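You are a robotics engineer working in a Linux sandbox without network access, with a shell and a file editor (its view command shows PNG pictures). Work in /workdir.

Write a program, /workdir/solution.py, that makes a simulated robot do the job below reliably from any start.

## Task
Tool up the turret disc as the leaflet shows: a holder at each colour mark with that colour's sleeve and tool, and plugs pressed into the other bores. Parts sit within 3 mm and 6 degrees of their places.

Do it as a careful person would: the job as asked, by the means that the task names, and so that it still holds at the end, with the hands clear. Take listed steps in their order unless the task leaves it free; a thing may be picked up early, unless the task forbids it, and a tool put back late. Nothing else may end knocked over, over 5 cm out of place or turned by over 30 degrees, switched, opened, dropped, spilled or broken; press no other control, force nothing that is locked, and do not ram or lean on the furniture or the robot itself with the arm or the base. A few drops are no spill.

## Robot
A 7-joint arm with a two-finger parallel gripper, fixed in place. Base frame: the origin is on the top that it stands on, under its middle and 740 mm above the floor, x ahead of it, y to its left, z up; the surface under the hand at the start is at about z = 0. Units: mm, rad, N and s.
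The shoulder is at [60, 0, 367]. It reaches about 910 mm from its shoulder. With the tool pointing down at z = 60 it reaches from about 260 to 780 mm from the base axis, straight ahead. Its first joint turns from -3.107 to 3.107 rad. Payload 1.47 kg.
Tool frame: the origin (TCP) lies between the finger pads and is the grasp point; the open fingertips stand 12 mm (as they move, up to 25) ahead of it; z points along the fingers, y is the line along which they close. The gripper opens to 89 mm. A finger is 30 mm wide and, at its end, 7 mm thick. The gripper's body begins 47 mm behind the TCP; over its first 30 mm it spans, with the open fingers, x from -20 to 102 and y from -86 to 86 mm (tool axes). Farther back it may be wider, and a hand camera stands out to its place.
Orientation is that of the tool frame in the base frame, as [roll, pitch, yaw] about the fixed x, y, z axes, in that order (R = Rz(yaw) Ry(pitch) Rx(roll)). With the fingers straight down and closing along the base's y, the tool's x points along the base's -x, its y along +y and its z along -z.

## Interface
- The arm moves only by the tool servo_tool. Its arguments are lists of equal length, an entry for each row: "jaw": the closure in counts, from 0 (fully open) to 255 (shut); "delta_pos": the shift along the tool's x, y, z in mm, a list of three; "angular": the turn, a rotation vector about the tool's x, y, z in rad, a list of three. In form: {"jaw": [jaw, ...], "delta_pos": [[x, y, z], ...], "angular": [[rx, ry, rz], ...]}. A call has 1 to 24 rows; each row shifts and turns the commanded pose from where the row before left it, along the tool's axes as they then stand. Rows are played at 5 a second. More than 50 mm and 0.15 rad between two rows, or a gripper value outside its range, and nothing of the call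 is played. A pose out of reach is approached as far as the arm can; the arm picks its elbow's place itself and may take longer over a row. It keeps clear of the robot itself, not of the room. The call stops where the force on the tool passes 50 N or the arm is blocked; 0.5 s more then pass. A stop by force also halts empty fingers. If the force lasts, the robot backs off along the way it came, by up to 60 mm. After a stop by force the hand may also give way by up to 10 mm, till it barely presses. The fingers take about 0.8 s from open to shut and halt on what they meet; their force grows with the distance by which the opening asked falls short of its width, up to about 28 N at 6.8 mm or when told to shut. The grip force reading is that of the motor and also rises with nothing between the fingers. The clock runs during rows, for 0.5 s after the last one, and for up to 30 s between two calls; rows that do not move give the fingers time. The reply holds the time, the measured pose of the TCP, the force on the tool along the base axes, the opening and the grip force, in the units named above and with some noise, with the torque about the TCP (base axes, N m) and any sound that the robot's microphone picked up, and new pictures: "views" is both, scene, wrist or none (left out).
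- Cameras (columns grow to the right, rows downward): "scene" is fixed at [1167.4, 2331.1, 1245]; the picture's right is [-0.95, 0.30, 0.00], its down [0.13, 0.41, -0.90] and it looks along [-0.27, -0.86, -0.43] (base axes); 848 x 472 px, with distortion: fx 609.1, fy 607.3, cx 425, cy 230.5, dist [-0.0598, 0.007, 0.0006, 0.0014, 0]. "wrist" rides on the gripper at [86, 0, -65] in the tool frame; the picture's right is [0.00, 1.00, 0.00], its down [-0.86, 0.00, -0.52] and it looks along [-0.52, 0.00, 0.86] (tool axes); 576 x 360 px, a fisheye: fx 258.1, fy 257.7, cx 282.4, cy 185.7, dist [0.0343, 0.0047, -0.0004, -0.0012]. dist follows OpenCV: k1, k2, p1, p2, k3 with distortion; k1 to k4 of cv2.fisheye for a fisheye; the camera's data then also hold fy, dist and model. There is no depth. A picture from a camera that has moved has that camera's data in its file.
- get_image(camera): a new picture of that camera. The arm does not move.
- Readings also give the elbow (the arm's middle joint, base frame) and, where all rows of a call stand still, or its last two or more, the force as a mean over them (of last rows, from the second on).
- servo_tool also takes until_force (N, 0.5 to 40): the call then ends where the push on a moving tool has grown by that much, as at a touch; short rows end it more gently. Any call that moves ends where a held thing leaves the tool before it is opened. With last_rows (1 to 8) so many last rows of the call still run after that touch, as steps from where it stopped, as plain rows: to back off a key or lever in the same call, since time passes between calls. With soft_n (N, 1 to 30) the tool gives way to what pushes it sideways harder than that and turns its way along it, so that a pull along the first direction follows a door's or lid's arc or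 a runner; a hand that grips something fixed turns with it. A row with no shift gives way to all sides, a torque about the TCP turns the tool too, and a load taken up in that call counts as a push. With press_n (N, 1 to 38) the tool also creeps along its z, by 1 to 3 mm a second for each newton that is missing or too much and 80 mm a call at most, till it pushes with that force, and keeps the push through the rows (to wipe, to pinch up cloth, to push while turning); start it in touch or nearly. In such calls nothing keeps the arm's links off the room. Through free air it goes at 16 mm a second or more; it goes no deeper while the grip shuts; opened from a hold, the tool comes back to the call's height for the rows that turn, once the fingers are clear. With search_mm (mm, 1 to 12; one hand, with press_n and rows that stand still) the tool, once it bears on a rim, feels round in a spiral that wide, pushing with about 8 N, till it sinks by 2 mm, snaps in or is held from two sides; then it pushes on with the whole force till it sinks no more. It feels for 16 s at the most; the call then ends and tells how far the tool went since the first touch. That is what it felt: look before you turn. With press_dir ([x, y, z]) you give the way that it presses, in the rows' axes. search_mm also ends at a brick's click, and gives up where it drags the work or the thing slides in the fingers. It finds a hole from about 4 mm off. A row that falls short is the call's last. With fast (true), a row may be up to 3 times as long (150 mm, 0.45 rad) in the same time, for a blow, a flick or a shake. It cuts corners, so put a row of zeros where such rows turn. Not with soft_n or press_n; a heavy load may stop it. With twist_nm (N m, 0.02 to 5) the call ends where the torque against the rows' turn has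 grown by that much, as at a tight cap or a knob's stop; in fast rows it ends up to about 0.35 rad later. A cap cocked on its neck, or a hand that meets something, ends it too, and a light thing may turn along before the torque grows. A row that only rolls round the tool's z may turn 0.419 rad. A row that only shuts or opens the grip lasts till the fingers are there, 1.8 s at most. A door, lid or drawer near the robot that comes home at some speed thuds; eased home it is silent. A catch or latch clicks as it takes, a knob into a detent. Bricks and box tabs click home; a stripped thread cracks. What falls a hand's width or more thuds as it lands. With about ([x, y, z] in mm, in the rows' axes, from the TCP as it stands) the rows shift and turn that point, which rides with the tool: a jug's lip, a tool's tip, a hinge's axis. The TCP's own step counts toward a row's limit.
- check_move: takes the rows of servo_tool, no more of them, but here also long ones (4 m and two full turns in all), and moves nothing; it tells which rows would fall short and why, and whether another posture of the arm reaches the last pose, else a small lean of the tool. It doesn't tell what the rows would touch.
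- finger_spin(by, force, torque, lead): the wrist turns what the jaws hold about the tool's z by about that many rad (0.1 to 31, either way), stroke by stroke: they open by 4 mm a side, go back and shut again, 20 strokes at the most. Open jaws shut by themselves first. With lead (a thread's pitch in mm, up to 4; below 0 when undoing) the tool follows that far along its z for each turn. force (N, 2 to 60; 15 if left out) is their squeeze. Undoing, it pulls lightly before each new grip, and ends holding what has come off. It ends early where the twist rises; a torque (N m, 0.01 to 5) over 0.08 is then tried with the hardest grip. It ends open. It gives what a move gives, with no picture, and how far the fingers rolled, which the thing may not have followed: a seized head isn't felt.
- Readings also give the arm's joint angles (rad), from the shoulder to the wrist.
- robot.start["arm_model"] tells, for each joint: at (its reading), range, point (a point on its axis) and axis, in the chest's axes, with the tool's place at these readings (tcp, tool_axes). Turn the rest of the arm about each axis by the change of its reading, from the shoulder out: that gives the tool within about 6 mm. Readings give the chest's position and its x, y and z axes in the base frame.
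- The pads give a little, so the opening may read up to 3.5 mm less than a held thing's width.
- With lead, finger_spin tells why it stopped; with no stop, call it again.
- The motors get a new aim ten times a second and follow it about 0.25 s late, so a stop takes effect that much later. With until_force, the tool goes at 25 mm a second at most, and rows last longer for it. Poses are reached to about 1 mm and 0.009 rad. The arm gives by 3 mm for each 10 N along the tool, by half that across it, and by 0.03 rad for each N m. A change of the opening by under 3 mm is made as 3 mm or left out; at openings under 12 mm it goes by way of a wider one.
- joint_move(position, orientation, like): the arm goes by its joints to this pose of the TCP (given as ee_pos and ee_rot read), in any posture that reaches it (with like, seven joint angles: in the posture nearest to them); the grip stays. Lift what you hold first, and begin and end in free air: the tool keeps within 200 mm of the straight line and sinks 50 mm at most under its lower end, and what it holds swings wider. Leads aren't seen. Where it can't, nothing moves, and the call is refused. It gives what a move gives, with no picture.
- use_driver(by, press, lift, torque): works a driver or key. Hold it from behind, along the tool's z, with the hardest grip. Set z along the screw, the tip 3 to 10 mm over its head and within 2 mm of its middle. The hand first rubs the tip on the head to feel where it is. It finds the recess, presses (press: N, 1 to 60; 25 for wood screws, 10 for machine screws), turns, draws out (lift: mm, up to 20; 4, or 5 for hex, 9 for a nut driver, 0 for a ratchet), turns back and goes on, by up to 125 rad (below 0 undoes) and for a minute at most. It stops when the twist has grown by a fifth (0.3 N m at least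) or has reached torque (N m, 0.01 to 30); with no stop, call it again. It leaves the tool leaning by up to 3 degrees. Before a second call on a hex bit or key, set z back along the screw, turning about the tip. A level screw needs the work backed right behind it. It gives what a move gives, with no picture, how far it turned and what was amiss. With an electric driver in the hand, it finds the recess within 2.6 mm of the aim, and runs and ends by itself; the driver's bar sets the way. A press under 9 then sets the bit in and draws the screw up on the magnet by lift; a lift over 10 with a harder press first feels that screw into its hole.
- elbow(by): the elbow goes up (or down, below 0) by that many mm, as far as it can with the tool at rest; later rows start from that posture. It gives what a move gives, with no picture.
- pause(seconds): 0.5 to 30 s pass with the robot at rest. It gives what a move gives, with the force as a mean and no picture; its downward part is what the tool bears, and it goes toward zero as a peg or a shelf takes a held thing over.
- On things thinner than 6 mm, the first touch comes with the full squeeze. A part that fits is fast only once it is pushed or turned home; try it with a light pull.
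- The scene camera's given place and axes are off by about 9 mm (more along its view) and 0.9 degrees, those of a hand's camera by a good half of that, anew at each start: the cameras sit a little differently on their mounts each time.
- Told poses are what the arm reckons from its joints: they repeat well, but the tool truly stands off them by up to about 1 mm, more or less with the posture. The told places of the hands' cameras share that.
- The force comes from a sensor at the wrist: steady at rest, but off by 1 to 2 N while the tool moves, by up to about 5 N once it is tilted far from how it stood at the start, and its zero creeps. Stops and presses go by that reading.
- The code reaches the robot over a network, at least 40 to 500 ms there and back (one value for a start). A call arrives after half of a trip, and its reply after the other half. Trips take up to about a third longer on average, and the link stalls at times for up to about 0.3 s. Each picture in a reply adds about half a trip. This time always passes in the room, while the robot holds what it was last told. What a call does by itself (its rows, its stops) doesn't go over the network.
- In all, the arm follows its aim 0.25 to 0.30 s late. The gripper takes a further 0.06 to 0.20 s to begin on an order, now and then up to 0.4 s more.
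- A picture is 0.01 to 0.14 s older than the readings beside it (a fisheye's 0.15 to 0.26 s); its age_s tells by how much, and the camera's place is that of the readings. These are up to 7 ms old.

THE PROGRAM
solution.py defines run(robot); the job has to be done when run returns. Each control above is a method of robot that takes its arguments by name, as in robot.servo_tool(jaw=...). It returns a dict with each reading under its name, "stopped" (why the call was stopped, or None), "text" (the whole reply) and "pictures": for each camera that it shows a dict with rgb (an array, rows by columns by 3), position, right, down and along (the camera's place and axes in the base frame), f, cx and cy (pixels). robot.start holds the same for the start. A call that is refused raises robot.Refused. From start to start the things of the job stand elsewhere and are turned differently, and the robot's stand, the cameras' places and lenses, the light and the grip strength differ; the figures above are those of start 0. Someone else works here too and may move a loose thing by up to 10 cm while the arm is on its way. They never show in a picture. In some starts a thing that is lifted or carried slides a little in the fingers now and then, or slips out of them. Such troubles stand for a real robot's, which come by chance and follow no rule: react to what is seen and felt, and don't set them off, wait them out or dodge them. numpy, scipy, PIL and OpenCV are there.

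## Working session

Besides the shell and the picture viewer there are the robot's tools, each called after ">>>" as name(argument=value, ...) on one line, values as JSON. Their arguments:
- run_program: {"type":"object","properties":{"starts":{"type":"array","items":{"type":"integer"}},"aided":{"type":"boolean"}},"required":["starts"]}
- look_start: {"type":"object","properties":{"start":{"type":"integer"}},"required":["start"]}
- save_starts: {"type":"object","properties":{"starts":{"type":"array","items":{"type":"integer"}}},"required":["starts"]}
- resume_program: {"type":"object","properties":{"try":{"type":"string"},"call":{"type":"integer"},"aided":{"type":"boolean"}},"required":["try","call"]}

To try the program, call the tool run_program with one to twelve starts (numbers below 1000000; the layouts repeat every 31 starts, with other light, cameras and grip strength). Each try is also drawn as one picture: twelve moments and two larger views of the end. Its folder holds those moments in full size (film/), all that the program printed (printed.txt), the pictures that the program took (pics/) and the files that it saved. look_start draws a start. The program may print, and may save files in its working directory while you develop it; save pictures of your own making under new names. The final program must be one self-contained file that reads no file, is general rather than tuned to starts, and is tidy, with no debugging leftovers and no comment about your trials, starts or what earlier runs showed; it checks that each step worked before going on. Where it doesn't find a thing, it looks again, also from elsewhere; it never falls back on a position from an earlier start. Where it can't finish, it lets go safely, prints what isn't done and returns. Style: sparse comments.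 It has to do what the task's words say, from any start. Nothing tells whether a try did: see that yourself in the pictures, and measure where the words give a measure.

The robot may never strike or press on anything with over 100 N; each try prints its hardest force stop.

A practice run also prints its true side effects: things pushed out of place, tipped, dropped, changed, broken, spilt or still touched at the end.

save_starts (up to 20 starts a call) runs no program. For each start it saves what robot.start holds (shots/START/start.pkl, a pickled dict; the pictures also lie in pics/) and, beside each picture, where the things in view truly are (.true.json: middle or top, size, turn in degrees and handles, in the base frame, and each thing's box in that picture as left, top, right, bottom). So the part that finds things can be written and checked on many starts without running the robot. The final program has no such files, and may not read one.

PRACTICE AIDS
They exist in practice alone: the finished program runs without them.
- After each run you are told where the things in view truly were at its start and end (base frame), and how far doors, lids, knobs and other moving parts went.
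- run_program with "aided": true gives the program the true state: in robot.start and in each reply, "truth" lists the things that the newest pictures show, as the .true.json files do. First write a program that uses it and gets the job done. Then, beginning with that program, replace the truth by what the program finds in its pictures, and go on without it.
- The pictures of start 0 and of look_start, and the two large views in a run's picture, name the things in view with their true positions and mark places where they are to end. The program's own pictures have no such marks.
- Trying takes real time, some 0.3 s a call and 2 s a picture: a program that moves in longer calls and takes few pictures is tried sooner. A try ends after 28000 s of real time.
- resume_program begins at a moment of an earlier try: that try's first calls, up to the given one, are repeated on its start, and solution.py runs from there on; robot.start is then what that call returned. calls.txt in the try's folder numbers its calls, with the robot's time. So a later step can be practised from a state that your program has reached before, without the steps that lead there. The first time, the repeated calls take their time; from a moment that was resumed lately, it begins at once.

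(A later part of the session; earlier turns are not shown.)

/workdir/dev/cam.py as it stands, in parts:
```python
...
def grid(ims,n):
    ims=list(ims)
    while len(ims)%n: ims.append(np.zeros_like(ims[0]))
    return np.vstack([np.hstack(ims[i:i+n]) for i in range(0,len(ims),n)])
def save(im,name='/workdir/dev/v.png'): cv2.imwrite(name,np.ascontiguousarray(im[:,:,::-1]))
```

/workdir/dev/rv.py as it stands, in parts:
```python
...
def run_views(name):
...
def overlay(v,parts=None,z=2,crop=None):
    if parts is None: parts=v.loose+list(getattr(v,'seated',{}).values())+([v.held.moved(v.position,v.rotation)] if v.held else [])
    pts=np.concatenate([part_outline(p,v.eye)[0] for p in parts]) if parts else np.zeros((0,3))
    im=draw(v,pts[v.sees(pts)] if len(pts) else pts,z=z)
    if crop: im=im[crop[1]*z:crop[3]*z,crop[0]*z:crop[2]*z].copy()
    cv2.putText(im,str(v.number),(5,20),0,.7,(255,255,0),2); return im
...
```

```bash
cd /workdir; awk 'NR%6==1' dev/mon.txt | cut -c1-150; for r in 48 54 33; do echo "#### $r"; grep -n -A7 "STEP .* sleeve" runs/014_start$r/log.txt | cut -c1-200 | grep -v "^[0-9]*-  *\(put\|held\) " | head -24; done
```

```text
19:58:01 342 16/0.2 
20:04:01 2135 16/0.2 15/0.1 4/0.0 3/0.0 265/14.3 14/0.1 4/0.0 3/0.0 259/12.5 14/0.0 4/0.0 3/0.0 256/12.6 15/0.0 4/0.0 3/0.0 256/12.2 14/0.0 4/0.0 3/0.
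20:10:01 2211 16/0.2 15/0.1 4/0.0 3/0.0 266/30.2 14/0.1 4/0.0 3/0.0 290/10.2 15/0.1 4/0.0 3/0.0 305/12.4 15/0.1 4/0.0 3/0.0 256/6.8 15/0.1 4/0.0 3/0.0
20:16:01 2109 16/0.2 15/0.1 4/0.0 3/0.0 236/29.1 15/0.1 4/0.0 3/0.0 270/9.5 15/0.1 4/0.0 3/0.0 282/21.8 15/0.1 4/0.0 3/0.0 257/7.0 15/0.1 4/0.0 3/0.0 
20:22:01 2235 16/0.2 15/0.1 4/0.0 3/0.0 244/27.2 15/0.1 4/0.0 3/0.0 280/8.5 15/0.1 4/0.0 3/0.0 294/19.7 15/0.1 4/0.0 3/0.0 324/7.3 15/0.1 4/0.0 3/0.0 
20:28:02 1488 16/0.2 15/0.1 4/0.0 3/0.0 263/8.6 15/0.1 4/0.0 3/0.0 296/22.7 15/0.1 4/0.0 3/0.0 286/8.6 15/0.1 15/0.1 4/0.0 3/0.0 261/5.5 15/0.1 4/0.0 
20:34:02 1009 16/0.3 15/0.1 4/0.0 3/0.0 306/10.4 15/0.1 4/0.0 3/0.0 262/4.7 15/0.1 4/0.0 3/0.0 282/5.9 
#### 48
170: 238  476.3 == STEP blue sleeve 4
171- 238  476.3 pick blue sleeve f[ 108.8 -165.8    6. ] a[0. 0. 1.] s0.80 
173-        pick yaw -95 tz [ 0.  0. -1.] w 35 lift 26 c 3.1 q [-1.2  0.2 -0.4  2.8 -2.4 -0.1  2.5] out [0. 0. 1.] away [0. 0. 1.] 
175- 245  488.2     swing off [ 0.1  0.2 -1.6  2.8 -2.5 -0.4  2.7] [-0.1  0.1 -1.4  2.8 -2.8 -0.3  3. ]
176- 247  491.0   refit v57 blue sleeve [-0.3 -0.7  0. ] ang 0.0 0.81
177- 250  496.1   refit v58 blue sleeve [-0.7 -0.3  0. ] ang 0.0 0.76
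--
187: 280  541.4 == STEP green sleeve 2
188- 280  541.4   plan 28s 10.685894290292335
189- 280  541.4 pick green sleeve f[ 147.8 -126.4    6. ] a[0. 0. 1.] s0.92 
191-        pick yaw 165 tz [-0.1  0.  -1. ] w 35 lift 26 c 8.6 q [-0.9  0.3  0.2  2.8  2.7 -0.2  0. ] out [ 0.1 -0.   1. ] away [0.8 0.  0.5] 
193- 291  578.8   refit v62 green sleeve [-0.2 -4.2  0. ] ang 0.0 0.00
194- 291  578.8   !! pick the green sleeve is not where it was
--
205: 332  646.7 == STEP green sleeve 2
206- 332  646.7   plan 15s 10.501421939865633
207- 332  646.7 pick green sleeve f[ 148.  -126.4    6. ] a[0. 0. 1.] s0.90 
209-        pick yaw 165 tz [-0.1  0.  -1. ] w 35 lift 26 c 8.4 q [-0.9  0.3  0.2  2.8  2.7 -0.2  0. ] out [ 0.1 -0.   1. ] away [0.8 0.  0.5] 
211- 339  682.9   refit v78 green sleeve [0. 0. 0.] ang 0.0 0.00
212- 339  682.9   !! pick the green sleeve is not where it was
--
223: 380  752.3 == STEP green sleeve 2
224- 380  752.3   plan 15s 10.654774461584744
225- 380  752.3 pick green sleeve f[ 147.9 -126.5    6. ] a[0. 0. 1.] s0.89 
#### 54
193: 288  539.4 == STEP blue sleeve 4
194- 288  539.4   plan 7s 6.060224399596538
195- 288  539.4 pick blue sleeve f[-128.3 -144.8    6. ] a[0. 0. 1.] s0.95 
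197-        pick yaw 90 tz [ 0.  0. -1.] w 35 lift 26 c 4.9 q [-2.5  0.1 -0.   3.  -0.  -0.   2.2] out [0. 0. 1.] away [ 0.4 -0.7  0.5] 
199- 293  549.8   refit v76 blue sleeve [-0.5  1.6  0. ] ang 0.0 0.00
200- 293  549.8   !! pick the blue sleeve is not where it was
--
212: 330  606.9 == STEP blue sleeve 4
213- 330  606.9   plan 6s 6.060716191772829
214- 330  606.9 pick blue sleeve f[-128.5 -144.5    6. ] a[0. 0. 1.] s0.94 
216-        pick yaw 90 tz [ 0.  0. -1.] w 35 lift 26 c 4.9 q [-2.5  0.1 -0.   3.  -0.  -0.   2.2] out [-0.  -0.2  1. ] away [-0.4 -0.7  0.5] 
218- 336  637.9   refit v92 blue sleeve [-0.2  1.2  0. ] ang 0.0 0.00
219- 336  637.9   !! pick the blue sleeve is not where it was
--
231: 373  697.8 == STEP blue sleeve 4
232- 373  697.8 pick blue sleeve f[-128.  -145.1    6. ] a[0. 0. 1.] s0.95 
234-        pick yaw 90 tz [ 0.  0. -1.] w 35 lift 26 c 4.9 q [-2.5  0.1 -0.   3.  -0.  -0.   2.2] out [0. 0. 1.] away [ 0.4 -0.7  0.5] 
236- 379  728.3   refit v108 blue sleeve [-0.8  2.   0. ] ang 0.0 0.00
237- 379  728.3   !! pick the blue sleeve is not where it was
238- 379  728.3   !! fit the blue sleeve is not where it was
--
249: 416  782.8 == STEP blue sleeve 4
250- 416  782.8 pick blue sleeve f[-128.4 -144.6    6. ] a[0. 0. 1.] s0.93 
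252-        pick yaw 90 tz [ 0.  0. -1.] w 35 lift 26 c 4.9 q [-2.5  0.1 -0.   3.  -0.  -0.   2.2] out [-0.  -0.2  1. ] away [ 0.4 -0.7  0.5] 
#### 33
164: 254  517.9 == STEP blue sleeve 4
165- 254  517.9 pick blue sleeve f[ 159.9 -144.2    6. ] a[0. 0. 1.] s0.88 
167-        pick yaw 120 tz [-0.   0.1 -1. ] w 35 lift 26 c 3.2 q [-0.8  0.3 -0.3  2.7 -2.7 -0.2 -0.5] out [ 0.  -0.1  1. ] away [0.4 0.  0.9] 
169- 262  532.1   refit v58 blue sleeve [-0.3  1.   0. ] ang 0.0 0.65
170- 265  537.2   refit v59 blue sleeve [ 2.6 -0.4  0. ] ang 0.0 0.00
171- 267  541.7   !! pick the blue sleeve is not where it was
--
183: 309  616.0 == STEP blue sleeve 4
184- 309  616.0 pick blue sleeve f[ 160.2 -144.2    6. ] a[0. 0. 1.] s0.86 
186-        pick yaw 120 tz [-0.   0.1 -1. ] w 35 lift 26 c 3.2 q [-0.8  0.3 -0.3  2.7 -2.7 -0.2 -0.5] out [0. 0. 1.] away [0.4 0.  0.9] 
188- 317  642.9   refit v75 blue sleeve [-1.   1.1  0. ] ang 0.0 0.65
189- 320  648.0   refit v76 blue sleeve [ 3.2 -0.6  0. ] ang 0.0 0.00
190- 322  652.5   !! pick the blue sleeve is not where it was
--
202: 364  726.3 == STEP blue sleeve 4
203- 364  726.3 pick blue sleeve f[ 160.1 -144.2    6. ] a[0. 0. 1.] s0.86 
205-        pick yaw 120 tz [-0.   0.1 -1. ] w 35 lift 26 c 3.3 q [-0.8  0.3 -0.3  2.7 -2.7 -0.2 -0.5] out [ 0.  -0.1  1. ] away [0.4 0.  0.9] 
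207- 368  745.6     swing off [-0.1  0.  -0.1  2.6 -3.  -0.4 -0.3] [-0.4  0.   0.1  2.6 -3.  -0.4 -0.2]
208- 371  750.3   refit v92 blue sleeve [-0.7  1.   0. ] ang 0.0 0.67
209- 374  755.4   refit v93 blue sleeve [ 1.9 -0.1  0. ] ang 0.0 0.00
--
222: 418  836.1 == STEP blue sleeve 4
223- 418  836.1 pick blue sleeve f[ 159.8 -144.2    6. ] a[0. 0. 1.] s0.86 
225-        pick yaw 120 tz [-0.   0.1 -1. ] w 35 lift 26 c 3.2 q [-0.8  0.3 -0.3  2.7 -2.7 -0.2 -0.5] out [ 0.  -0.1  1. ] away [0.4 0.  0.9] 
```

```bash
cd /workdir/dev && cat > mv.py <<'EOF'
# mv.py [c] run:view ...
from rv import *
a=sys.argv[1:]; crop=a[0]=='c'; a=a[crop:]; cache={}; ims=[]
for t in a:
    r,k=t.split(':')
    if r not in cache: cache[r]=run_views(r if '_' in r else '*_start'+r)[1]
    v=cache[r][int(k)]
    ims.append(overlay(v,z=2,crop=(150,70,420,360)) if crop else overlay(v,z=1))
cam.save(cam.grid(ims,3))
EOF
python3 mv.py 014_start48:62 014_start48:78 014_start54:76 014_start33:58 014_start33:59 014_start48:57
```

```text
(no output)
```

View /workdir/dev/v.png

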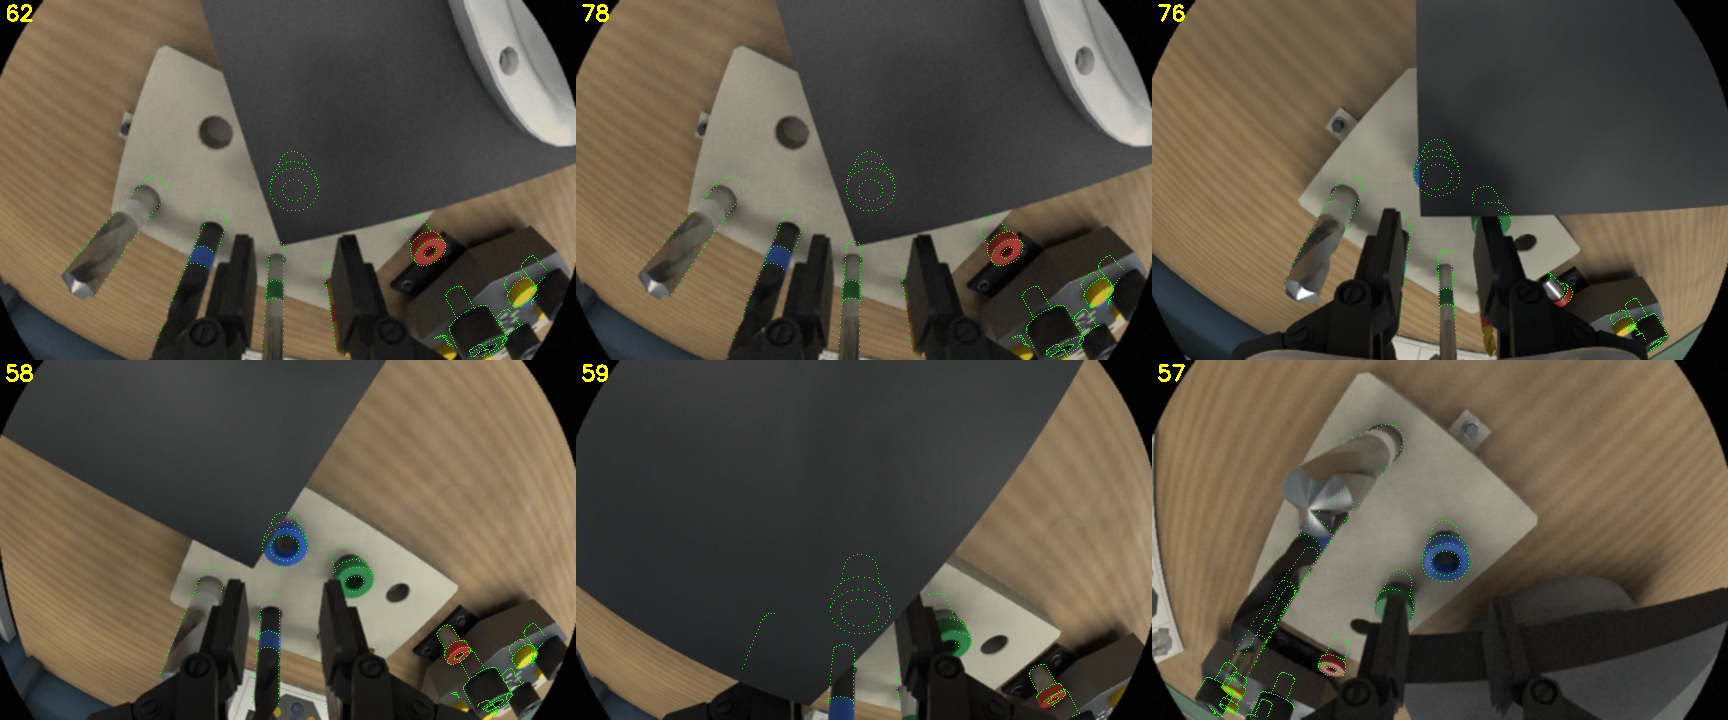

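```bash
cd /workdir && for r in 82 15 52; do echo "#### $r"; grep -v "tool holder f\|sleeve f\|drill f\|reamer f\|drift\|stop: stopped in row\|^        held" runs/014_start$r/log.txt | cut -c1-210 | awk -v r=$r '(r==82 && NR>40 && NR<92) || (r==15 && NR>15 && NR<75) || (r==52 && NR>20 && NR<62)'; done
```

```text
#### 82
 127  278.4   refit v39 blanking plug [0.4 0.2 0. ] ang 0.0 0.91
 134  290.2   held v40 dfoot [-0.6 -0.1 -0.4] dhead [-0.6 -0.1 -0.4] ang -0.1 0.86 w 27.6 0s
 136  294.2   held v41 dfoot [ 0.1 -0.2  0.1] dhead [ 0.1 -0.2  0.1] ang 0.0 0.91 w 27.6 0s
 141  300.9     stop:  ['heard: snap'] [292.5  58.2  93.4] F [-4.5 -1.3 13.5] w 27.6
 141  300.9     press (18, 5) {} [292.5  58.2  93.4] F [-4.5 -1.3 13.5]
 141  300.9   inserted foot [-0.4  0.4 -0.2] F [-4.5 -1.3 13.5]
 147  315.0     press (28, 6) {} [293.6  58.3 102.3] F [-8.1 -2.2 25.9]
 148  317.9   pressed, proud -0.1
 149  318.9   seen proud -0.1
 149  318.9 fit done 93s
 149  318.9 == STEP blanking plug 5
 149  318.9 pick blanking plug f[354.5 408.4   0. ] a[0. 0. 1.] s0.98 
        pick yaw 55 tz [ 0.  0. -1.] w 42 lift 6 c 0.1 q [ 0.9  0.6 -0.   2.1 -0.   0.4 -0. ] out [0. 0. 1.] away [0. 0. 1.] 
        put  yaw 25 tz [ 0.  0. -1.] w 42 lift 20 c 0.3 q [ 0.4  0.1 -0.   2.7 -0.   0.3 -0. ] out [0. 0. 1.] away [0. 0. 1.]
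 154  327.7   refit v43 blanking plug [-0.5 -0.2  0. ] ang 0.0 0.98
 157  332.5   refit v44 blanking plug [-0.3  0.3  0. ] ang 0.0 0.90
 163  342.1   held v45 dfoot [-0.3  0.2  0.1] dhead [-0.3  0.2  0.1] ang -0.0 0.83 w 28.0 0s
 165  346.2   held v46 dfoot [ 0.  -0.3 -0.1] dhead [ 0.  -0.3 -0.1] ang 0.0 0.89 w 28.0 0s
 169  351.8     stop:  ['heard: snap'] [367.  132.7  93. ] F [-4.2 -2.  12.8] w 28.0
 169  351.8     press (18, 5) {} [367.  132.7  93. ] F [-4.2 -2.  12.8]
 169  351.8   inserted foot [ 0.   0.6 -0.3] F [-4.2 -2.  12.8]
 175  365.6     press (28, 6) {} [367.8 132.6 102.2] F [-8.6 -3.9 25.3]
 176  368.4   pressed, proud -0.2
 177  369.5   seen proud -0.3
 177  369.5 fit done 73s
 177  369.5 == STEP blanking plug 7
 177  369.5   plan 17s None
 177  369.5   plan 18s None
 177  369.5   plan 14s None
 177  369.5   !! fit the blanking plug cannot be gripped where it is
 177  369.5 SURVEY
 215  460.5 review 3
 215  460.5 loose 24s True 15 
        blanking plug f[367.2 -15.7  53.9] a[0. 0. 1.] s1.04 
 215  460.5 == STEP blanking plug 7
 215  460.5   plan 14s None
 215  460.5   plan 15s None
 215  460.5   plan 19s None
 215  460.5   !! fit the blanking plug cannot be gripped where it is
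 215  460.5 SURVEY
 251  552.0 review 3
 251  552.0 loose 32s True 15 
        blanking plug f[367.1 -15.5  54.2] a[0. 0. 1.] s1.05 
 251  552.0 == STEP blanking plug 7
 251  552.0   plan 17s None
 251  552.0   plan 19s None
 251  552.0   plan 19s None
 251  552.0   !! fit the blanking plug cannot be gripped where it is
 251  552.0 SURVEY
 287  641.9 review 3
 287  641.9 loose 27s True 15 
#### 15
  66  150.4     press (18, 5) {} [ 197.4 -320.5   93.4] F [-3.   4.7 13.2]
  66  150.4   inserted foot [ 0.1  0.4 -0.3] F [-3.   4.7 13.2]
  72  163.8     press (28, 6) {} [ 197.3 -321.1  102.5] F [-3.5  8.7 25.4]
  73  166.8   pressed, proud 0.1
  74  167.8   seen proud -0.5
  74  167.8 fit done 103s
  74  167.8 == STEP blanking plug 3
  74  167.8 pick blanking plug f[ 598.9 -126.1    0. ] a[0. 0. 1.] s1.00 
        pick yaw -15 tz [ 0.  0. -1.] w 42 lift 6 c 0.1 q [-0.2  0.8 -0.   1.9  0.   0.5  0. ] out [0. 0. 1.] away [0. 0. 1.] 
        put  yaw -55 tz [ 0.  0. -1.] w 42 lift 20 c 0.7 q [-1.  -0.  -0.   3.   0.   0.2 -0. ] out [0. 0. 1.] away [0. 0. 1.]
  79  176.6   refit v22 blanking plug [0.1 0.1 0. ] ang 0.0 1.04
  82  181.4   refit v23 blanking plug [0.1 0.2 0. ] ang 0.0 1.04
  89  194.1   held v24 dfoot [-0.3  0.4 -0.1] dhead [-0.3  0.4 -0.1] ang -0.2 0.85 w 27.7 0s
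  91  198.2   held v25 dfoot [ 0.2  0.3 -0. ] dhead [ 0.2  0.3 -0. ] ang 0.1 0.86 w 27.7 0s
  94  203.0     stop:  ['heard: snap'] [ 197.4 -215.5   92.9] F [-2.4  5.  13.5] w 27.7
  94  203.0     press (18, 5) {} [ 197.4 -215.5   92.9] F [-2.4  5.  13.5]
  94  203.0   inserted foot [ 0.4 -0.3 -0.2] F [-2.4  5.  13.5]
 100  217.3     press (28, 6) {} [ 196.7 -216.2  102.3] F [-4.4  7.4 25.4]
 101  218.4     miss [-0.2  0.2 51.9] q [-0.97 -0.1  -0.04  3.   -0.02  0.24 -0.03] time: 218.4 | ee_pos: [196.9, -216.4, 102.5] | ee_rot: [-3.142, 0.002, -0.962] | contact_force: [0.2, 0.7, 2.1] | moment: [-0.
 101  218.4   !! expect_at the hand met something on its way
 101  218.4   !! press_home the hand met something on its way
 101  218.4   !! fit the hand met something on its way
 101  218.4 SURVEY
 138  284.7 review 1
 138  284.7 loose 27s True 15 
        blanking plug f[279.6 -45.1   0. ] a[0. 0. 1.] s0.99 
        blanking plug f[ 730.7 -325.6    0. ] a[0. 0. 1.] s0.97 
        blanking plug f[ 197.6 -216.9   90.5] a[-0.058  0.034 -0.998] s0.75 
 138  284.7 == STEP blanking plug 3
 138  284.7   plan 32s None
 138  284.7   plan 29s None
 138  284.7 pick blanking plug f[279.6 -45.1   0. ] a[0. 0. 1.] s0.99 
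        pick yaw -10 tz [ 0.  0. -1.] w 42 lift 6 c 1.1 q [-0.2  0.3 -0.   3.  -0.  -0.2 -0. ] out [0. 0. 1.] away [0. 0. 1.] 
        put  yaw -145 tz [ 0.  0. -1.] w 42 lift 6 c 0.1 q [-2.5  0.5  0.   2.3  0.   0.3  0. ] out [0. 0. 1.] away [0. 0. 1.]
 143  323.7   refit v41 blanking plug [ 0.1 -0.2  0. ] ang 0.0 1.06
 146  328.6   refit v42 blanking plug [0.  0.3 0. ] ang 0.0 0.99
 149  334.6 set down blanking plug f[-300.  -269.9    0. ] a[0. 0. 1.] s0.00
 155  344.0   held v43 dfoot [0.7 0.1 0.7] dhead [0.7 0.1 0.7] ang -0.2 0.88 w 28.0 0s
 159  353.8 fit done 138s
 159  353.8 == STEP blanking plug 3
 159  353.8   plan 25s None
 159  353.8   plan 29s None
 159  353.8 pick blanking plug f[ 730.7 -325.6    0. ] a[0. 0. 1.] s0.97 
        pick yaw -25 tz [ 0.1 -0.1 -1. ] w 42 lift 6 c 0.1 q [-0.5  1.4  0.   0.7  0.   0.9 -0. ] out [0. 0. 1.] away [0. 0. 1.] 
        put  yaw -0 tz [ 0.1 -0.  -1. ] w 42 lift 6 c 0.1 q [-0.   0.5  0.   2.4  0.   0.1 -0. ] out [0. 0. 1.] away [0. 0. 1.]
 167  398.1   refit v44 blanking plug [0.3 0.5 0. ] ang 0.0 1.07
 170  402.9   refit v45 blanking plug [0. 0. 0.] ang 0.0 1.00
 173  408.8 set down blanking plug f[510.    0.1   0. ] a[0. 0. 1.] s0.00
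 178  416.4   held v46 dfoot [-0.3  0.2 -0.2] dhead [-0.3  0.2 -0.2] ang -0.1 0.72 w 28.0 0s
 182  426.4 fit done 116s
 182  426.4 == STEP blanking plug 3
 182  426.4   plan 33s None
 182  426.4   plan 37s None
 182  426.4 pick blanking plug f[-300.  -269.9    0. ] a[0. 0. 1.] s0.00 
        pick yaw -145 tz [ 0.  0. -1.] w 42 lift 6 c 0.1 q [-2.5  0.5  0.   2.3  0.   0.3  0. ] out [0. 0. 1.] away [0. 0. 1.] 
        put  yaw -95 tz [ 0.  0. -1.] w 42 lift 6 c 0.1 q [-1.6  0.6  0.   2.2  0.   0.4  0. ] out [0. 0. 1.] away [0. 0. 1.]
 190  467.9   refit v47 blanking plug [0.4 0.3 0. ] ang 0.0 1.04
 193  472.7   refit v48 blanking plug [-0.3  0.2  0. ] ang 0.0 0.97
 196  478.6 set down blanking plug f[  30.  -479.9    0. ] a[0. 0. 1.] s0.00
#### 52
        blanking plug f[ 31.2 497.    1.6] a[0. 0. 1.] s1.03 
  68  130.7 == STEP blanking plug 1
  68  130.7 pick blanking plug f[184.8 464.5   0. ] a[0. 0. 1.] s1.03 
        pick yaw 55 tz [ 0.  0. -1.] w 42 lift 6 c 0.1 q [1.3 0.6 0.  2.2 0.  0.4 0.3] out [0. 0. 1.] away [0. 0. 1.] 
        put  yaw 35 tz [ 0.  0. -1.] w 42 lift 20 c 0.3 q [ 0.7  0.1 -0.   2.8 -0.   0.3  0. ] out [0. 0. 1.] away [0. 0. 1.]
  73  155.9   refit v25 blanking plug [-0.2  0.4  0. ] ang 0.0 1.06
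  76  160.3   refit v26 blanking plug [0. 0. 0.] ang 0.0 0.97
  82  170.8   held v27 dfoot [-0.3 -0.3 -0. ] dhead [-0.3 -0.3 -0. ] ang -0.0 0.77 w 27.6 0s
  84  174.9   held v28 dfoot [0.2 0.  0. ] dhead [0.2 0.  0. ] ang -0.1 0.92 w 27.6 0s
  87  179.4     stop:  ['heard: snap'] [320.  197.5  92.9] F [-4.6 -2.5 13.5] w 27.6
  87  179.4     press (18, 5) {} [320.  197.5  92.9] F [-4.6 -2.5 13.5]
  87  179.4   inserted foot [ 0.1  0.4 -0.2] F [-4.6 -2.5 13.5]
  93  192.4     press (28, 6) {} [320.  197.3 102.3] F [-7.9 -5.7 25.3]
  94  195.2   pressed, proud -0.1
  95  196.2   seen proud -0.6
  95  196.2 fit done 90s
  95  196.2 == STEP blanking plug 3
  95  196.2 pick blanking plug f[117.6 273.3   0. ] a[0. 0. 1.] s0.94 
        pick yaw 130 tz [ 0.  0. -1.] w 35 lift 6 c 2.1 q [ 1.4  0.3 -0.   2.9 -0.  -0.  -0.9] out [-0.3  0.3  0.9] away [0.  0.8 0.5] 
        put  yaw 50 tz [ 0.  0. -1.] w 42 lift 20 c 0.8 q [ 0.9 -0.1  0.   3.  -0.   0.2  0. ] out [0. 0. 1.] away [0. 0. 1.]
  96  198.4     swing off [ 1.  -0.   0.4  2.8  0.   0.4 -0.9] [ 1.4 -0.  -0.   2.8 -0.   0.4 -0.9]
  99  202.3   refit v30 blanking plug [0.1 0.5 0. ] ang 0.0 0.95
 102  206.7   refit v31 blanking plug [-0.5 -0.2  0. ] ang 0.0 0.93
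 108  216.2   held v32 dfoot [-0.4  0.  -0.3] dhead [-0.4  0.  -0.3] ang -0.1 0.87 w 27.9 0s
 110  220.1   held v33 dfoot [ 0.  -0.5  0.2] dhead [ 0.  -0.5  0.2] ang -0.0 0.94 w 27.9 0s
 115  226.0     stop:  ['heard: snap'] [216.3 198.4  93.8] F [-3.6 -3.4 13.9] w 27.9
 115  226.0     press (18, 5) {} [216.3 198.4  93.8] F [-3.6 -3.4 13.9]
 115  226.0   inserted foot [0.5 0.4 0.2] F [-3.6 -3.4 13.9]
 121  239.1     press (28, 6) {} [215.5 197.9 102.3] F [-4.1 -6.8 25.7]
 122  241.9   pressed, proud -0.1
 123  242.9   seen proud -0.1
 123  242.9 fit done 69s
 123  242.9 == STEP blanking plug 5
 123  242.9   plan 21s None
 123  242.9   plan 22s None
 123  242.9   plan 22s None
 123  242.9   plan 22s None
 123  242.9   plan 20s None
 123  242.9   plan 22s None
 123  242.9   !! fit the blanking plug cannot be gripped where it is
 123  242.9 SURVEY
```

```bash
cd /workdir && for r in 82 52; do echo "#### $r"; grep -v "tool holder f\|sleeve f\|drill f\|reamer f\|drift\|stop: stopped in row\|^        held" runs/014_start$r/log.txt | cut -c1-210 | awk -v r=$r '(r==82 && NR<40) || (r==52 && (NR<22 || NR>62 && NR<68))'; done; grep -B12 -A8 '!!' runs/014_start5/log.txt | cut -c1-200 | head -40;  grep -B8 -A3 '!!' runs/014_start3/log.txt | cut -c1-420 | head -30
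```

```text
#### 82
  39   77.3 loose 59s True 16 
        blanking plug f[400.2 343.7   0. ] a[0. 0. 1.] s0.98 
        blanking plug f[576.4 412.9   0. ] a[0. 0. 1.] s0.85 
        blanking plug f[354.2 408.5   0. ] a[0. 0. 1.] s0.96 
        blanking plug f[321.3 209.5   0. ] a[0. 0. 1.] s1.00 
  39   77.3 explored 227s [367.   58.3  -0.8] [-1.4  3.6  9.1] [-0.1  0.2  0.1]
  39   77.3 == STEP blanking plug 1
  39   77.3 pick blanking plug f[400.2 343.7   0. ] a[0. 0. 1.] s0.98 
        pick yaw 45 tz [ 0.  0. -1.] w 42 lift 6 c 0.1 q [ 0.8  0.6 -0.   2.2 -0.   0.4  0. ] out [0. 0. 1.] away [0. 0. 1.] 
        put  yaw -5 tz [ 0.  0. -1.] w 42 lift 20 c 0.3 q [-0.1  0.1 -0.   2.8 -0.   0.2  0. ] out [0. 0. 1.] away [0. 0. 1.]
  44  115.4   refit v16 blanking plug [-0.3  0.2  0. ] ang 0.0 0.91
  47  120.1   refit v17 blanking plug [0.1 0.2 0. ] ang 0.0 0.87
  54  131.1   held v18 dfoot [-0.2 -0.3 -0. ] dhead [-0.2 -0.3 -0. ] ang 0.1 0.77 w 27.6 0s
  56  135.5   held v19 dfoot [-0.2 -0.1 -0.3] dhead [-0.2 -0.1 -0.3] ang 0.1 0.95 w 27.6 0s
  61  142.1     stop:  ['heard: snap'] [367.5 -16.   92.2] F [-5.6  0.2 13.8] w 27.6
  61  142.1     press (18, 5) {} [367.5 -16.   92.2] F [-5.6  0.2 13.8]
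  61  142.1   inserted foot [ 0.4  0.1 -0.1] F [-5.6  0.2 13.8]
  67  156.5     press (28, 6) {} [367.3 -15.9 102.1] F [-9.1  0.4 25.2]
  68  159.4   pressed, proud -0.3
  69  160.5   seen proud -0.4
  69  160.5 fit done 108s
  69  160.5 == STEP blanking plug 3
  69  160.5 pick blanking plug f[576.4 412.9   0. ] a[0. 0. 1.] s0.85 
        pick yaw 40 tz [ 0.  0. -1.] w 42 lift 6 c 0.1 q [ 0.7  1.1 -0.   1.3 -0.   0.8 -0. ] out [0. 0. 1.] away [0. 0. 1.] 
        put  yaw 15 tz [ 0.  0. -1.] w 42 lift 20 c 1.2 q [ 0.2 -0.1  0.   3.   0.   0.2 -0. ] out [0. 0. 1.] away [0. 0. 1.]
  74  168.2   refit v21 blanking plug [-0.6  0.2  0. ] ang 0.0 1.02
  77  172.9   refit v22 blanking plug [ 0.1 -0.1  0. ] ang 0.0 0.91
  80  178.7   !! pick the blanking plug is not in the fingers
  80  178.7   !! fit the blanking plug is not in the fingers
  80  178.7 SURVEY
 119  245.5 review 1
 119  245.5 loose 21s True 15 
        blanking plug f[576.4 413.5   0. ] a[0. 0. 1.] s0.92 
        blanking plug f[354.5 408.4   0. ] a[0. 0. 1.] s0.98 
        blanking plug f[367.2 -15.6  53.9] a[0. 0. 1.] s1.06 
 119  245.5 == STEP blanking plug 3
 119  245.5 pick blanking plug f[576.4 413.5   0. ] a[0. 0. 1.] s0.92 
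        pick yaw 40 tz [ 0.  0. -1.] w 42 lift 6 c 0.1 q [ 0.7  1.1 -0.   1.3 -0.   0.8 -0. ] out [0. 0. 1.] away [0. 0. 1.] 
        put  yaw 15 tz [ 0.  0. -1.] w 42 lift 20 c 1.2 q [ 0.2 -0.1  0.   3.   0.   0.2 -0. ] out [0. 0. 1.] away [0. 0. 1.]
#### 52
  29   47.8 loose 16s True 12 
        blanking plug f[154.7 550.5   0. ] a[0. 0. 1.] s1.02 
        blanking plug f[117.5 273.4   0. ] a[0. 0. 1.] s0.95 
        blanking plug f[ 29.8 497.7   0. ] a[0. 0. 1.] s1.04 
        blanking plug f[ 30.8 496.9   1.3] a[0. 0. 1.] s1.05 
  29   47.8 explored 127s [267.6 250.1  -0. ] [-2.3  5.9 -0.8] [-0.2  0.6 -0.2]
  29   47.8 == STEP blanking plug 1
  29   47.8 pick blanking plug f[154.7 550.5   0. ] a[0. 0. 1.] s1.02 
        pick yaw 80 tz [ 0.   0.1 -1. ] w 42 lift 6 c 0.3 q [ 1.4  0.7 -0.   1.9 -0.   0.4  0. ] out [0. 0. 1.] away [0. 0. 1.] 
        put  yaw 35 tz [ 0.1  0.  -1. ] w 42 lift 20 c 0.4 q [ 0.6  0.1 -0.   2.8 -0.   0.1  0.1] out [0. 0. 1.] away [0. 0. 1.]
  34   75.9   refit v12 blanking plug [-0.5  0.4  0. ] ang 0.0 1.09
  37   80.3   refit v13 blanking plug [-0.9  0.3  0. ] ang 0.0 0.00
  39   84.3   !! pick the blanking plug is not where it was
  39   84.3   !! fit the blanking plug is not where it was
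  39   84.3 SURVEY
  68  130.7 review 0
  68  130.7 loose 29s True 11 
        blanking plug f[184.8 464.5   0. ] a[0. 0. 1.] s1.03 
        blanking plug f[117.6 273.3   0. ] a[0. 0. 1.] s0.94 
        blanking plug f[ 29.9 498.1   0. ] a[0. 0. 1.] s1.04 
        blanking plug f[ 31.2 497.    1.6] a[0. 0. 1.] s1.03 
 150  315.7 loose 23s True 11 
        blanking plug f[216.2 198.5  90.4] a[-0.053 -0.038 -0.998] s0.76 
        blanking plug f[320.1 197.9  54.1] a[0. 0. 1.] s1.11 
 150  315.7 == STEP blanking plug 5
 150  315.7   plan 6s None
 225  419.7   refit v53 tool holder [ 0.3 -0.1  0. ] ang 0.0 0.80
 233  431.9   held v54 dfoot [-25.5   0.3  -1.8] dhead [-13.4   0.3  10.9] ang -18.3 0.85 w 42.5 0s
 235  435.0   held v55 dfoot [-0.2  0.2 -0.2] dhead [-0.3  0.3 -0.3] ang 0.1 0.93 w 42.5 0s
 235  435.0   drift v55 [-1.  -0.5  0. ]
 237  438.9   held v56 dfoot [-0.  -0.1  0.2] dhead [-0.  -0.1  0.1] ang 0.0 0.91 w 42.5 0s
 237  438.9   drift v56 [-1.  -0.3 -0.5]
 241  443.1     stop: stopped in row 6: the force on the tool changed by as much as was asked; the commanded pose now lies on the ro [] [ 459.8 -214.8  144.8] F [-0.4  0.2 -1.9] w 42.5
 242  458.3     stop: stopped in row 3: it sank and bears again, or is held from two sides; the commanded pose is now the measured o [] [ 467.2 -214.4  115. ] F [-0.9 -0.1  3.3] w 42.5
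 242  458.3     press (10, 3) {'search_mm': 4} [ 467.2 -214.4  115. ] F [-0.9 -0.1  3.3]
 243  459.6     stop: stopped in row 3: the force on the tool changed by as much as was asked; the commanded pose now lies on the ro [] [ 467.2 -214.2  114.9] F [ 0.3 -0.5 -2.3] w 42.5
 243  459.6   inserted foot [13.8 -0.8  6. ] F [ 0.3 -0.5 -2.3]
 246  465.0   drift v57 [-1.1 -0.7  0.2]
 246  465.0   !! standing_proud the tool holder is not in its place
 246  465.0   !! fit the tool holder is not in its place
 246  465.0 SURVEY
 288  533.0 review 7
 288  533.0 loose 25s True 15 
        core drill f[  33. -264.    6.] a[0. 0. 1.] s0.71 
        twist drill f[  88.1 -263.7    6. ] a[0. 0. 1.] s0.88 
        reamer f[ 142.8 -263.8    6. ] a[0. 0. 1.] s0.97 
        spot drill f[ 197.5 -263.9    6. ] a[0. 0. 1.] s0.89 
        tool holder f[ 569.7 -144.5   71.8] a[ 0.024  0.006 -1.   ] s0.96 
 333  566.1 pick red sleeve f[ 220.8 -192.4    9.5] a[-0.994  0.044  0.104] s0.90 
        held red sleeve f[-21.9   0.   26.4] a[ 0.966  0.    -0.259] s0.00 short 22.0 cost 37.8 
        pick yaw 177 tz [ 0.2 -0.  -1. ] w 35 lift 18 c 27.2 q [-1.3  0.4  0.1  3.  -0.3 -0.4  2.3] out [ 0.4 -0.   0.9] away [0.4 0.  0.9] 
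        put  yaw 90 tz [ 0.  -0.3 -1. ] w 42 lift 6 c 1.4 q [-1.5  0.6 -0.2  2.4 -0.8 -0.2 -2.5] out [0. 0. 1.] away [0. 0. 1.]
 338  576.0   refit v67 red sleeve [ 0.2 -0.2 -0. ] ang 0.8 0.88
 341  580.5   refit v68 red sleeve [ 1.2 -0.1  0. ] ang 0.4 0.89
 344  585.8     stop:  ["out of reach, approached as far as the arm can: row 8 (row 8: the arm would meet the robot's body; short by 5.0 mm and 0.0 rad)"] [ 207.7 -191.4   78.9] F [ 0.3  0.3 -1.5] w 25.9
 344  585.8     miss [ 7.8 -0.2 18.7] q [-2.21  0.16  0.85  3.02 -0.97 -0.03  2.78] time: 585.8 | ee_pos: [207.7, -191.4, 78.9] | ee_rot: [3.141, 0.152, 3.114] | contact_force: [0.3, 0.3, -1.5] | moment: [-0.04, 0.04, -0.01] | width: 25.9 | grasp_force: 27.6 | joint angles: [-2.21, 0.161, 0.853, 3.019, -0.972, -0.031, 2.777] | elbow: [44.1, -89.0, 651.0] | out of reach, approached as far as the arm 
 344  585.8   !! expect_at the arm fell short
 344  585.8   !! pick the arm fell short
 344  585.8   !! fit the arm fell short
 344  585.8 set down red sleeve f[  59.9 -468.9   14. ] a[0. 1. 0.] s0.00
 350  597.3   held v69 dfoot [ 3.   0.5 -0.9] dhead [ 2.9  0.5 -1.1] ang 0.4 0.85 w 25.9 1s
 355  607.5   held v70 dfoot [-0.2 -0.1 -0.1] dhead [-0.2 -0.1 -0.2] ang 0.1 0.87 w 25.9 0s
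```

```bash
cd /workdir/dev && python3 mv.py c 014_start5:52 014_start5:53 014_start5:54 014_start5:55 014_start5:56 014_start5:57; sed -n '/ 225  419.7/,/fit done/p' ../runs/014_start5/log.txt | grep -v "drill f\|sleeve f\|reamer f" | cut -c1-200 | tail -32; grep -B6 " 225  419.7" ../runs/014_start5/log.txt | cut -c1-200
```

```text
 233  431.9   held v54 dfoot [-25.5   0.3  -1.8] dhead [-13.4   0.3  10.9] ang -18.3 0.85 w 42.5 0s
 235  435.0   held v55 dfoot [-0.2  0.2 -0.2] dhead [-0.3  0.3 -0.3] ang 0.1 0.93 w 42.5 0s
 235  435.0   drift v55 [-1.  -0.5  0. ]
 237  438.9   held v56 dfoot [-0.  -0.1  0.2] dhead [-0.  -0.1  0.1] ang 0.0 0.91 w 42.5 0s
 237  438.9   drift v56 [-1.  -0.3 -0.5]
 241  443.1     stop: stopped in row 6: the force on the tool changed by as much as was asked; the commanded pose now lies on the ro [] [ 459.8 -214.8  144.8] F [-0.4  0.2 -1.9] w 42.5
 242  458.3     stop: stopped in row 3: it sank and bears again, or is held from two sides; the commanded pose is now the measured o [] [ 467.2 -214.4  115. ] F [-0.9 -0.1  3.3] w 42.5
 242  458.3     press (10, 3) {'search_mm': 4} [ 467.2 -214.4  115. ] F [-0.9 -0.1  3.3]
 243  459.6     stop: stopped in row 3: the force on the tool changed by as much as was asked; the commanded pose now lies on the ro [] [ 467.2 -214.2  114.9] F [ 0.3 -0.5 -2.3] w 42.5
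 243  459.6   inserted foot [13.8 -0.8  6. ] F [ 0.3 -0.5 -2.3]
 246  465.0   drift v57 [-1.1 -0.7  0.2]
 246  465.0   !! standing_proud the tool holder is not in its place
 246  465.0   !! fit the tool holder is not in its place
 246  465.0 SURVEY
 288  533.0 review 7
 288  533.0 loose 25s True 15 
        tool holder f[ 569.7 -144.5   71.8] a[ 0.024  0.006 -1.   ] s0.96 
 288  533.0 == STEP tool holder 6
 288  533.0 pick tool holder f[ 569.7 -144.5   71.8] a[ 0.024  0.006 -1.   ] s0.96 
        held tool holder f[44.7  0.  -8.9] a[-0.94   0.     0.342] s0.00 short 0.0 cost 9.1 
        pick yaw -132 tz [-0.6 -0.7 -0.4] w 58 lift 6 c 1.4 q [ 0.2  1.6 -0.2  0.6 -0.6  1.8  2.5] out [0. 0. 1.] away [0. 0. 1.] 
        put  yaw -90 tz [-0.   0.3 -0.9] w 58 lift 6 c 0.2 q [-1.6  0.7  0.   2.   0.   0.8  0. ] out [0. 0. 1.] away [0. 0. 1.]
 295  567.4   refit v73 tool holder [-0.8 -0.1  0.3] ang 1.4 0.86
 298  572.0   refit v74 tool holder [-0.1 -0.2 -0.3] ang 2.2 0.76
 301  577.6 set down tool holder f[  60.  -486.2   22. ] a[0. 1. 0.] s0.00
 309  591.4   held v75 dfoot [ 0.9 -0.3 -0.3] dhead [ 0.6 -0.3 -0.9] ang -0.7 0.73 w 43.6 1s
 311  596.9     stop: stopped in row 8: the force on the tool changed by as much as was asked; the commanded pose now lies on the ro [] [  60.  -439.9   28.7] F [ 0.3 -0.7 -2.6] w 43.6
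 313  601.2 SURVEY
 353  665.0 review 7
 353  665.0 loose 19s True 15 
        tool holder f[  57.3 -486.1   22. ] a[0.001 1.    0.   ] s0.85 
 353  665.0 fit done 268s
 216  402.7 == STEP tool holder 6
 216  402.7 pick tool holder f[ 744.8 -405.1    0. ] a[0. 0. 1.] s0.91 
        held tool holder f[-32.5   0.   59.7] a[ 0.602  0.    -0.799] s0.00 short 0.0 cost 3.8 
        pick yaw -80 tz [ 0.1 -0.6 -0.8] w 58 lift 6 c 1.0 q [-0.3  1.4 -0.3  0.7 -0.4  0.8  1.3] out [0. 0. 1.] away [0. 0. 1.] 
        put  yaw -30 tz [ 0.5 -0.3 -0.8] w 51 lift 44 c 0.5 q [-0.4  0.5 -0.1  2.7  0.  -0.7  0.1] out [0. 0. 1.] away [0. 0. 1.]
 222  415.1   refit v52 tool holder [-0.2  0.8  0. ] ang 0.0 0.93
 225  419.7   refit v53 tool holder [ 0.3 -0.1  0. ] ang 0.0 0.80
```

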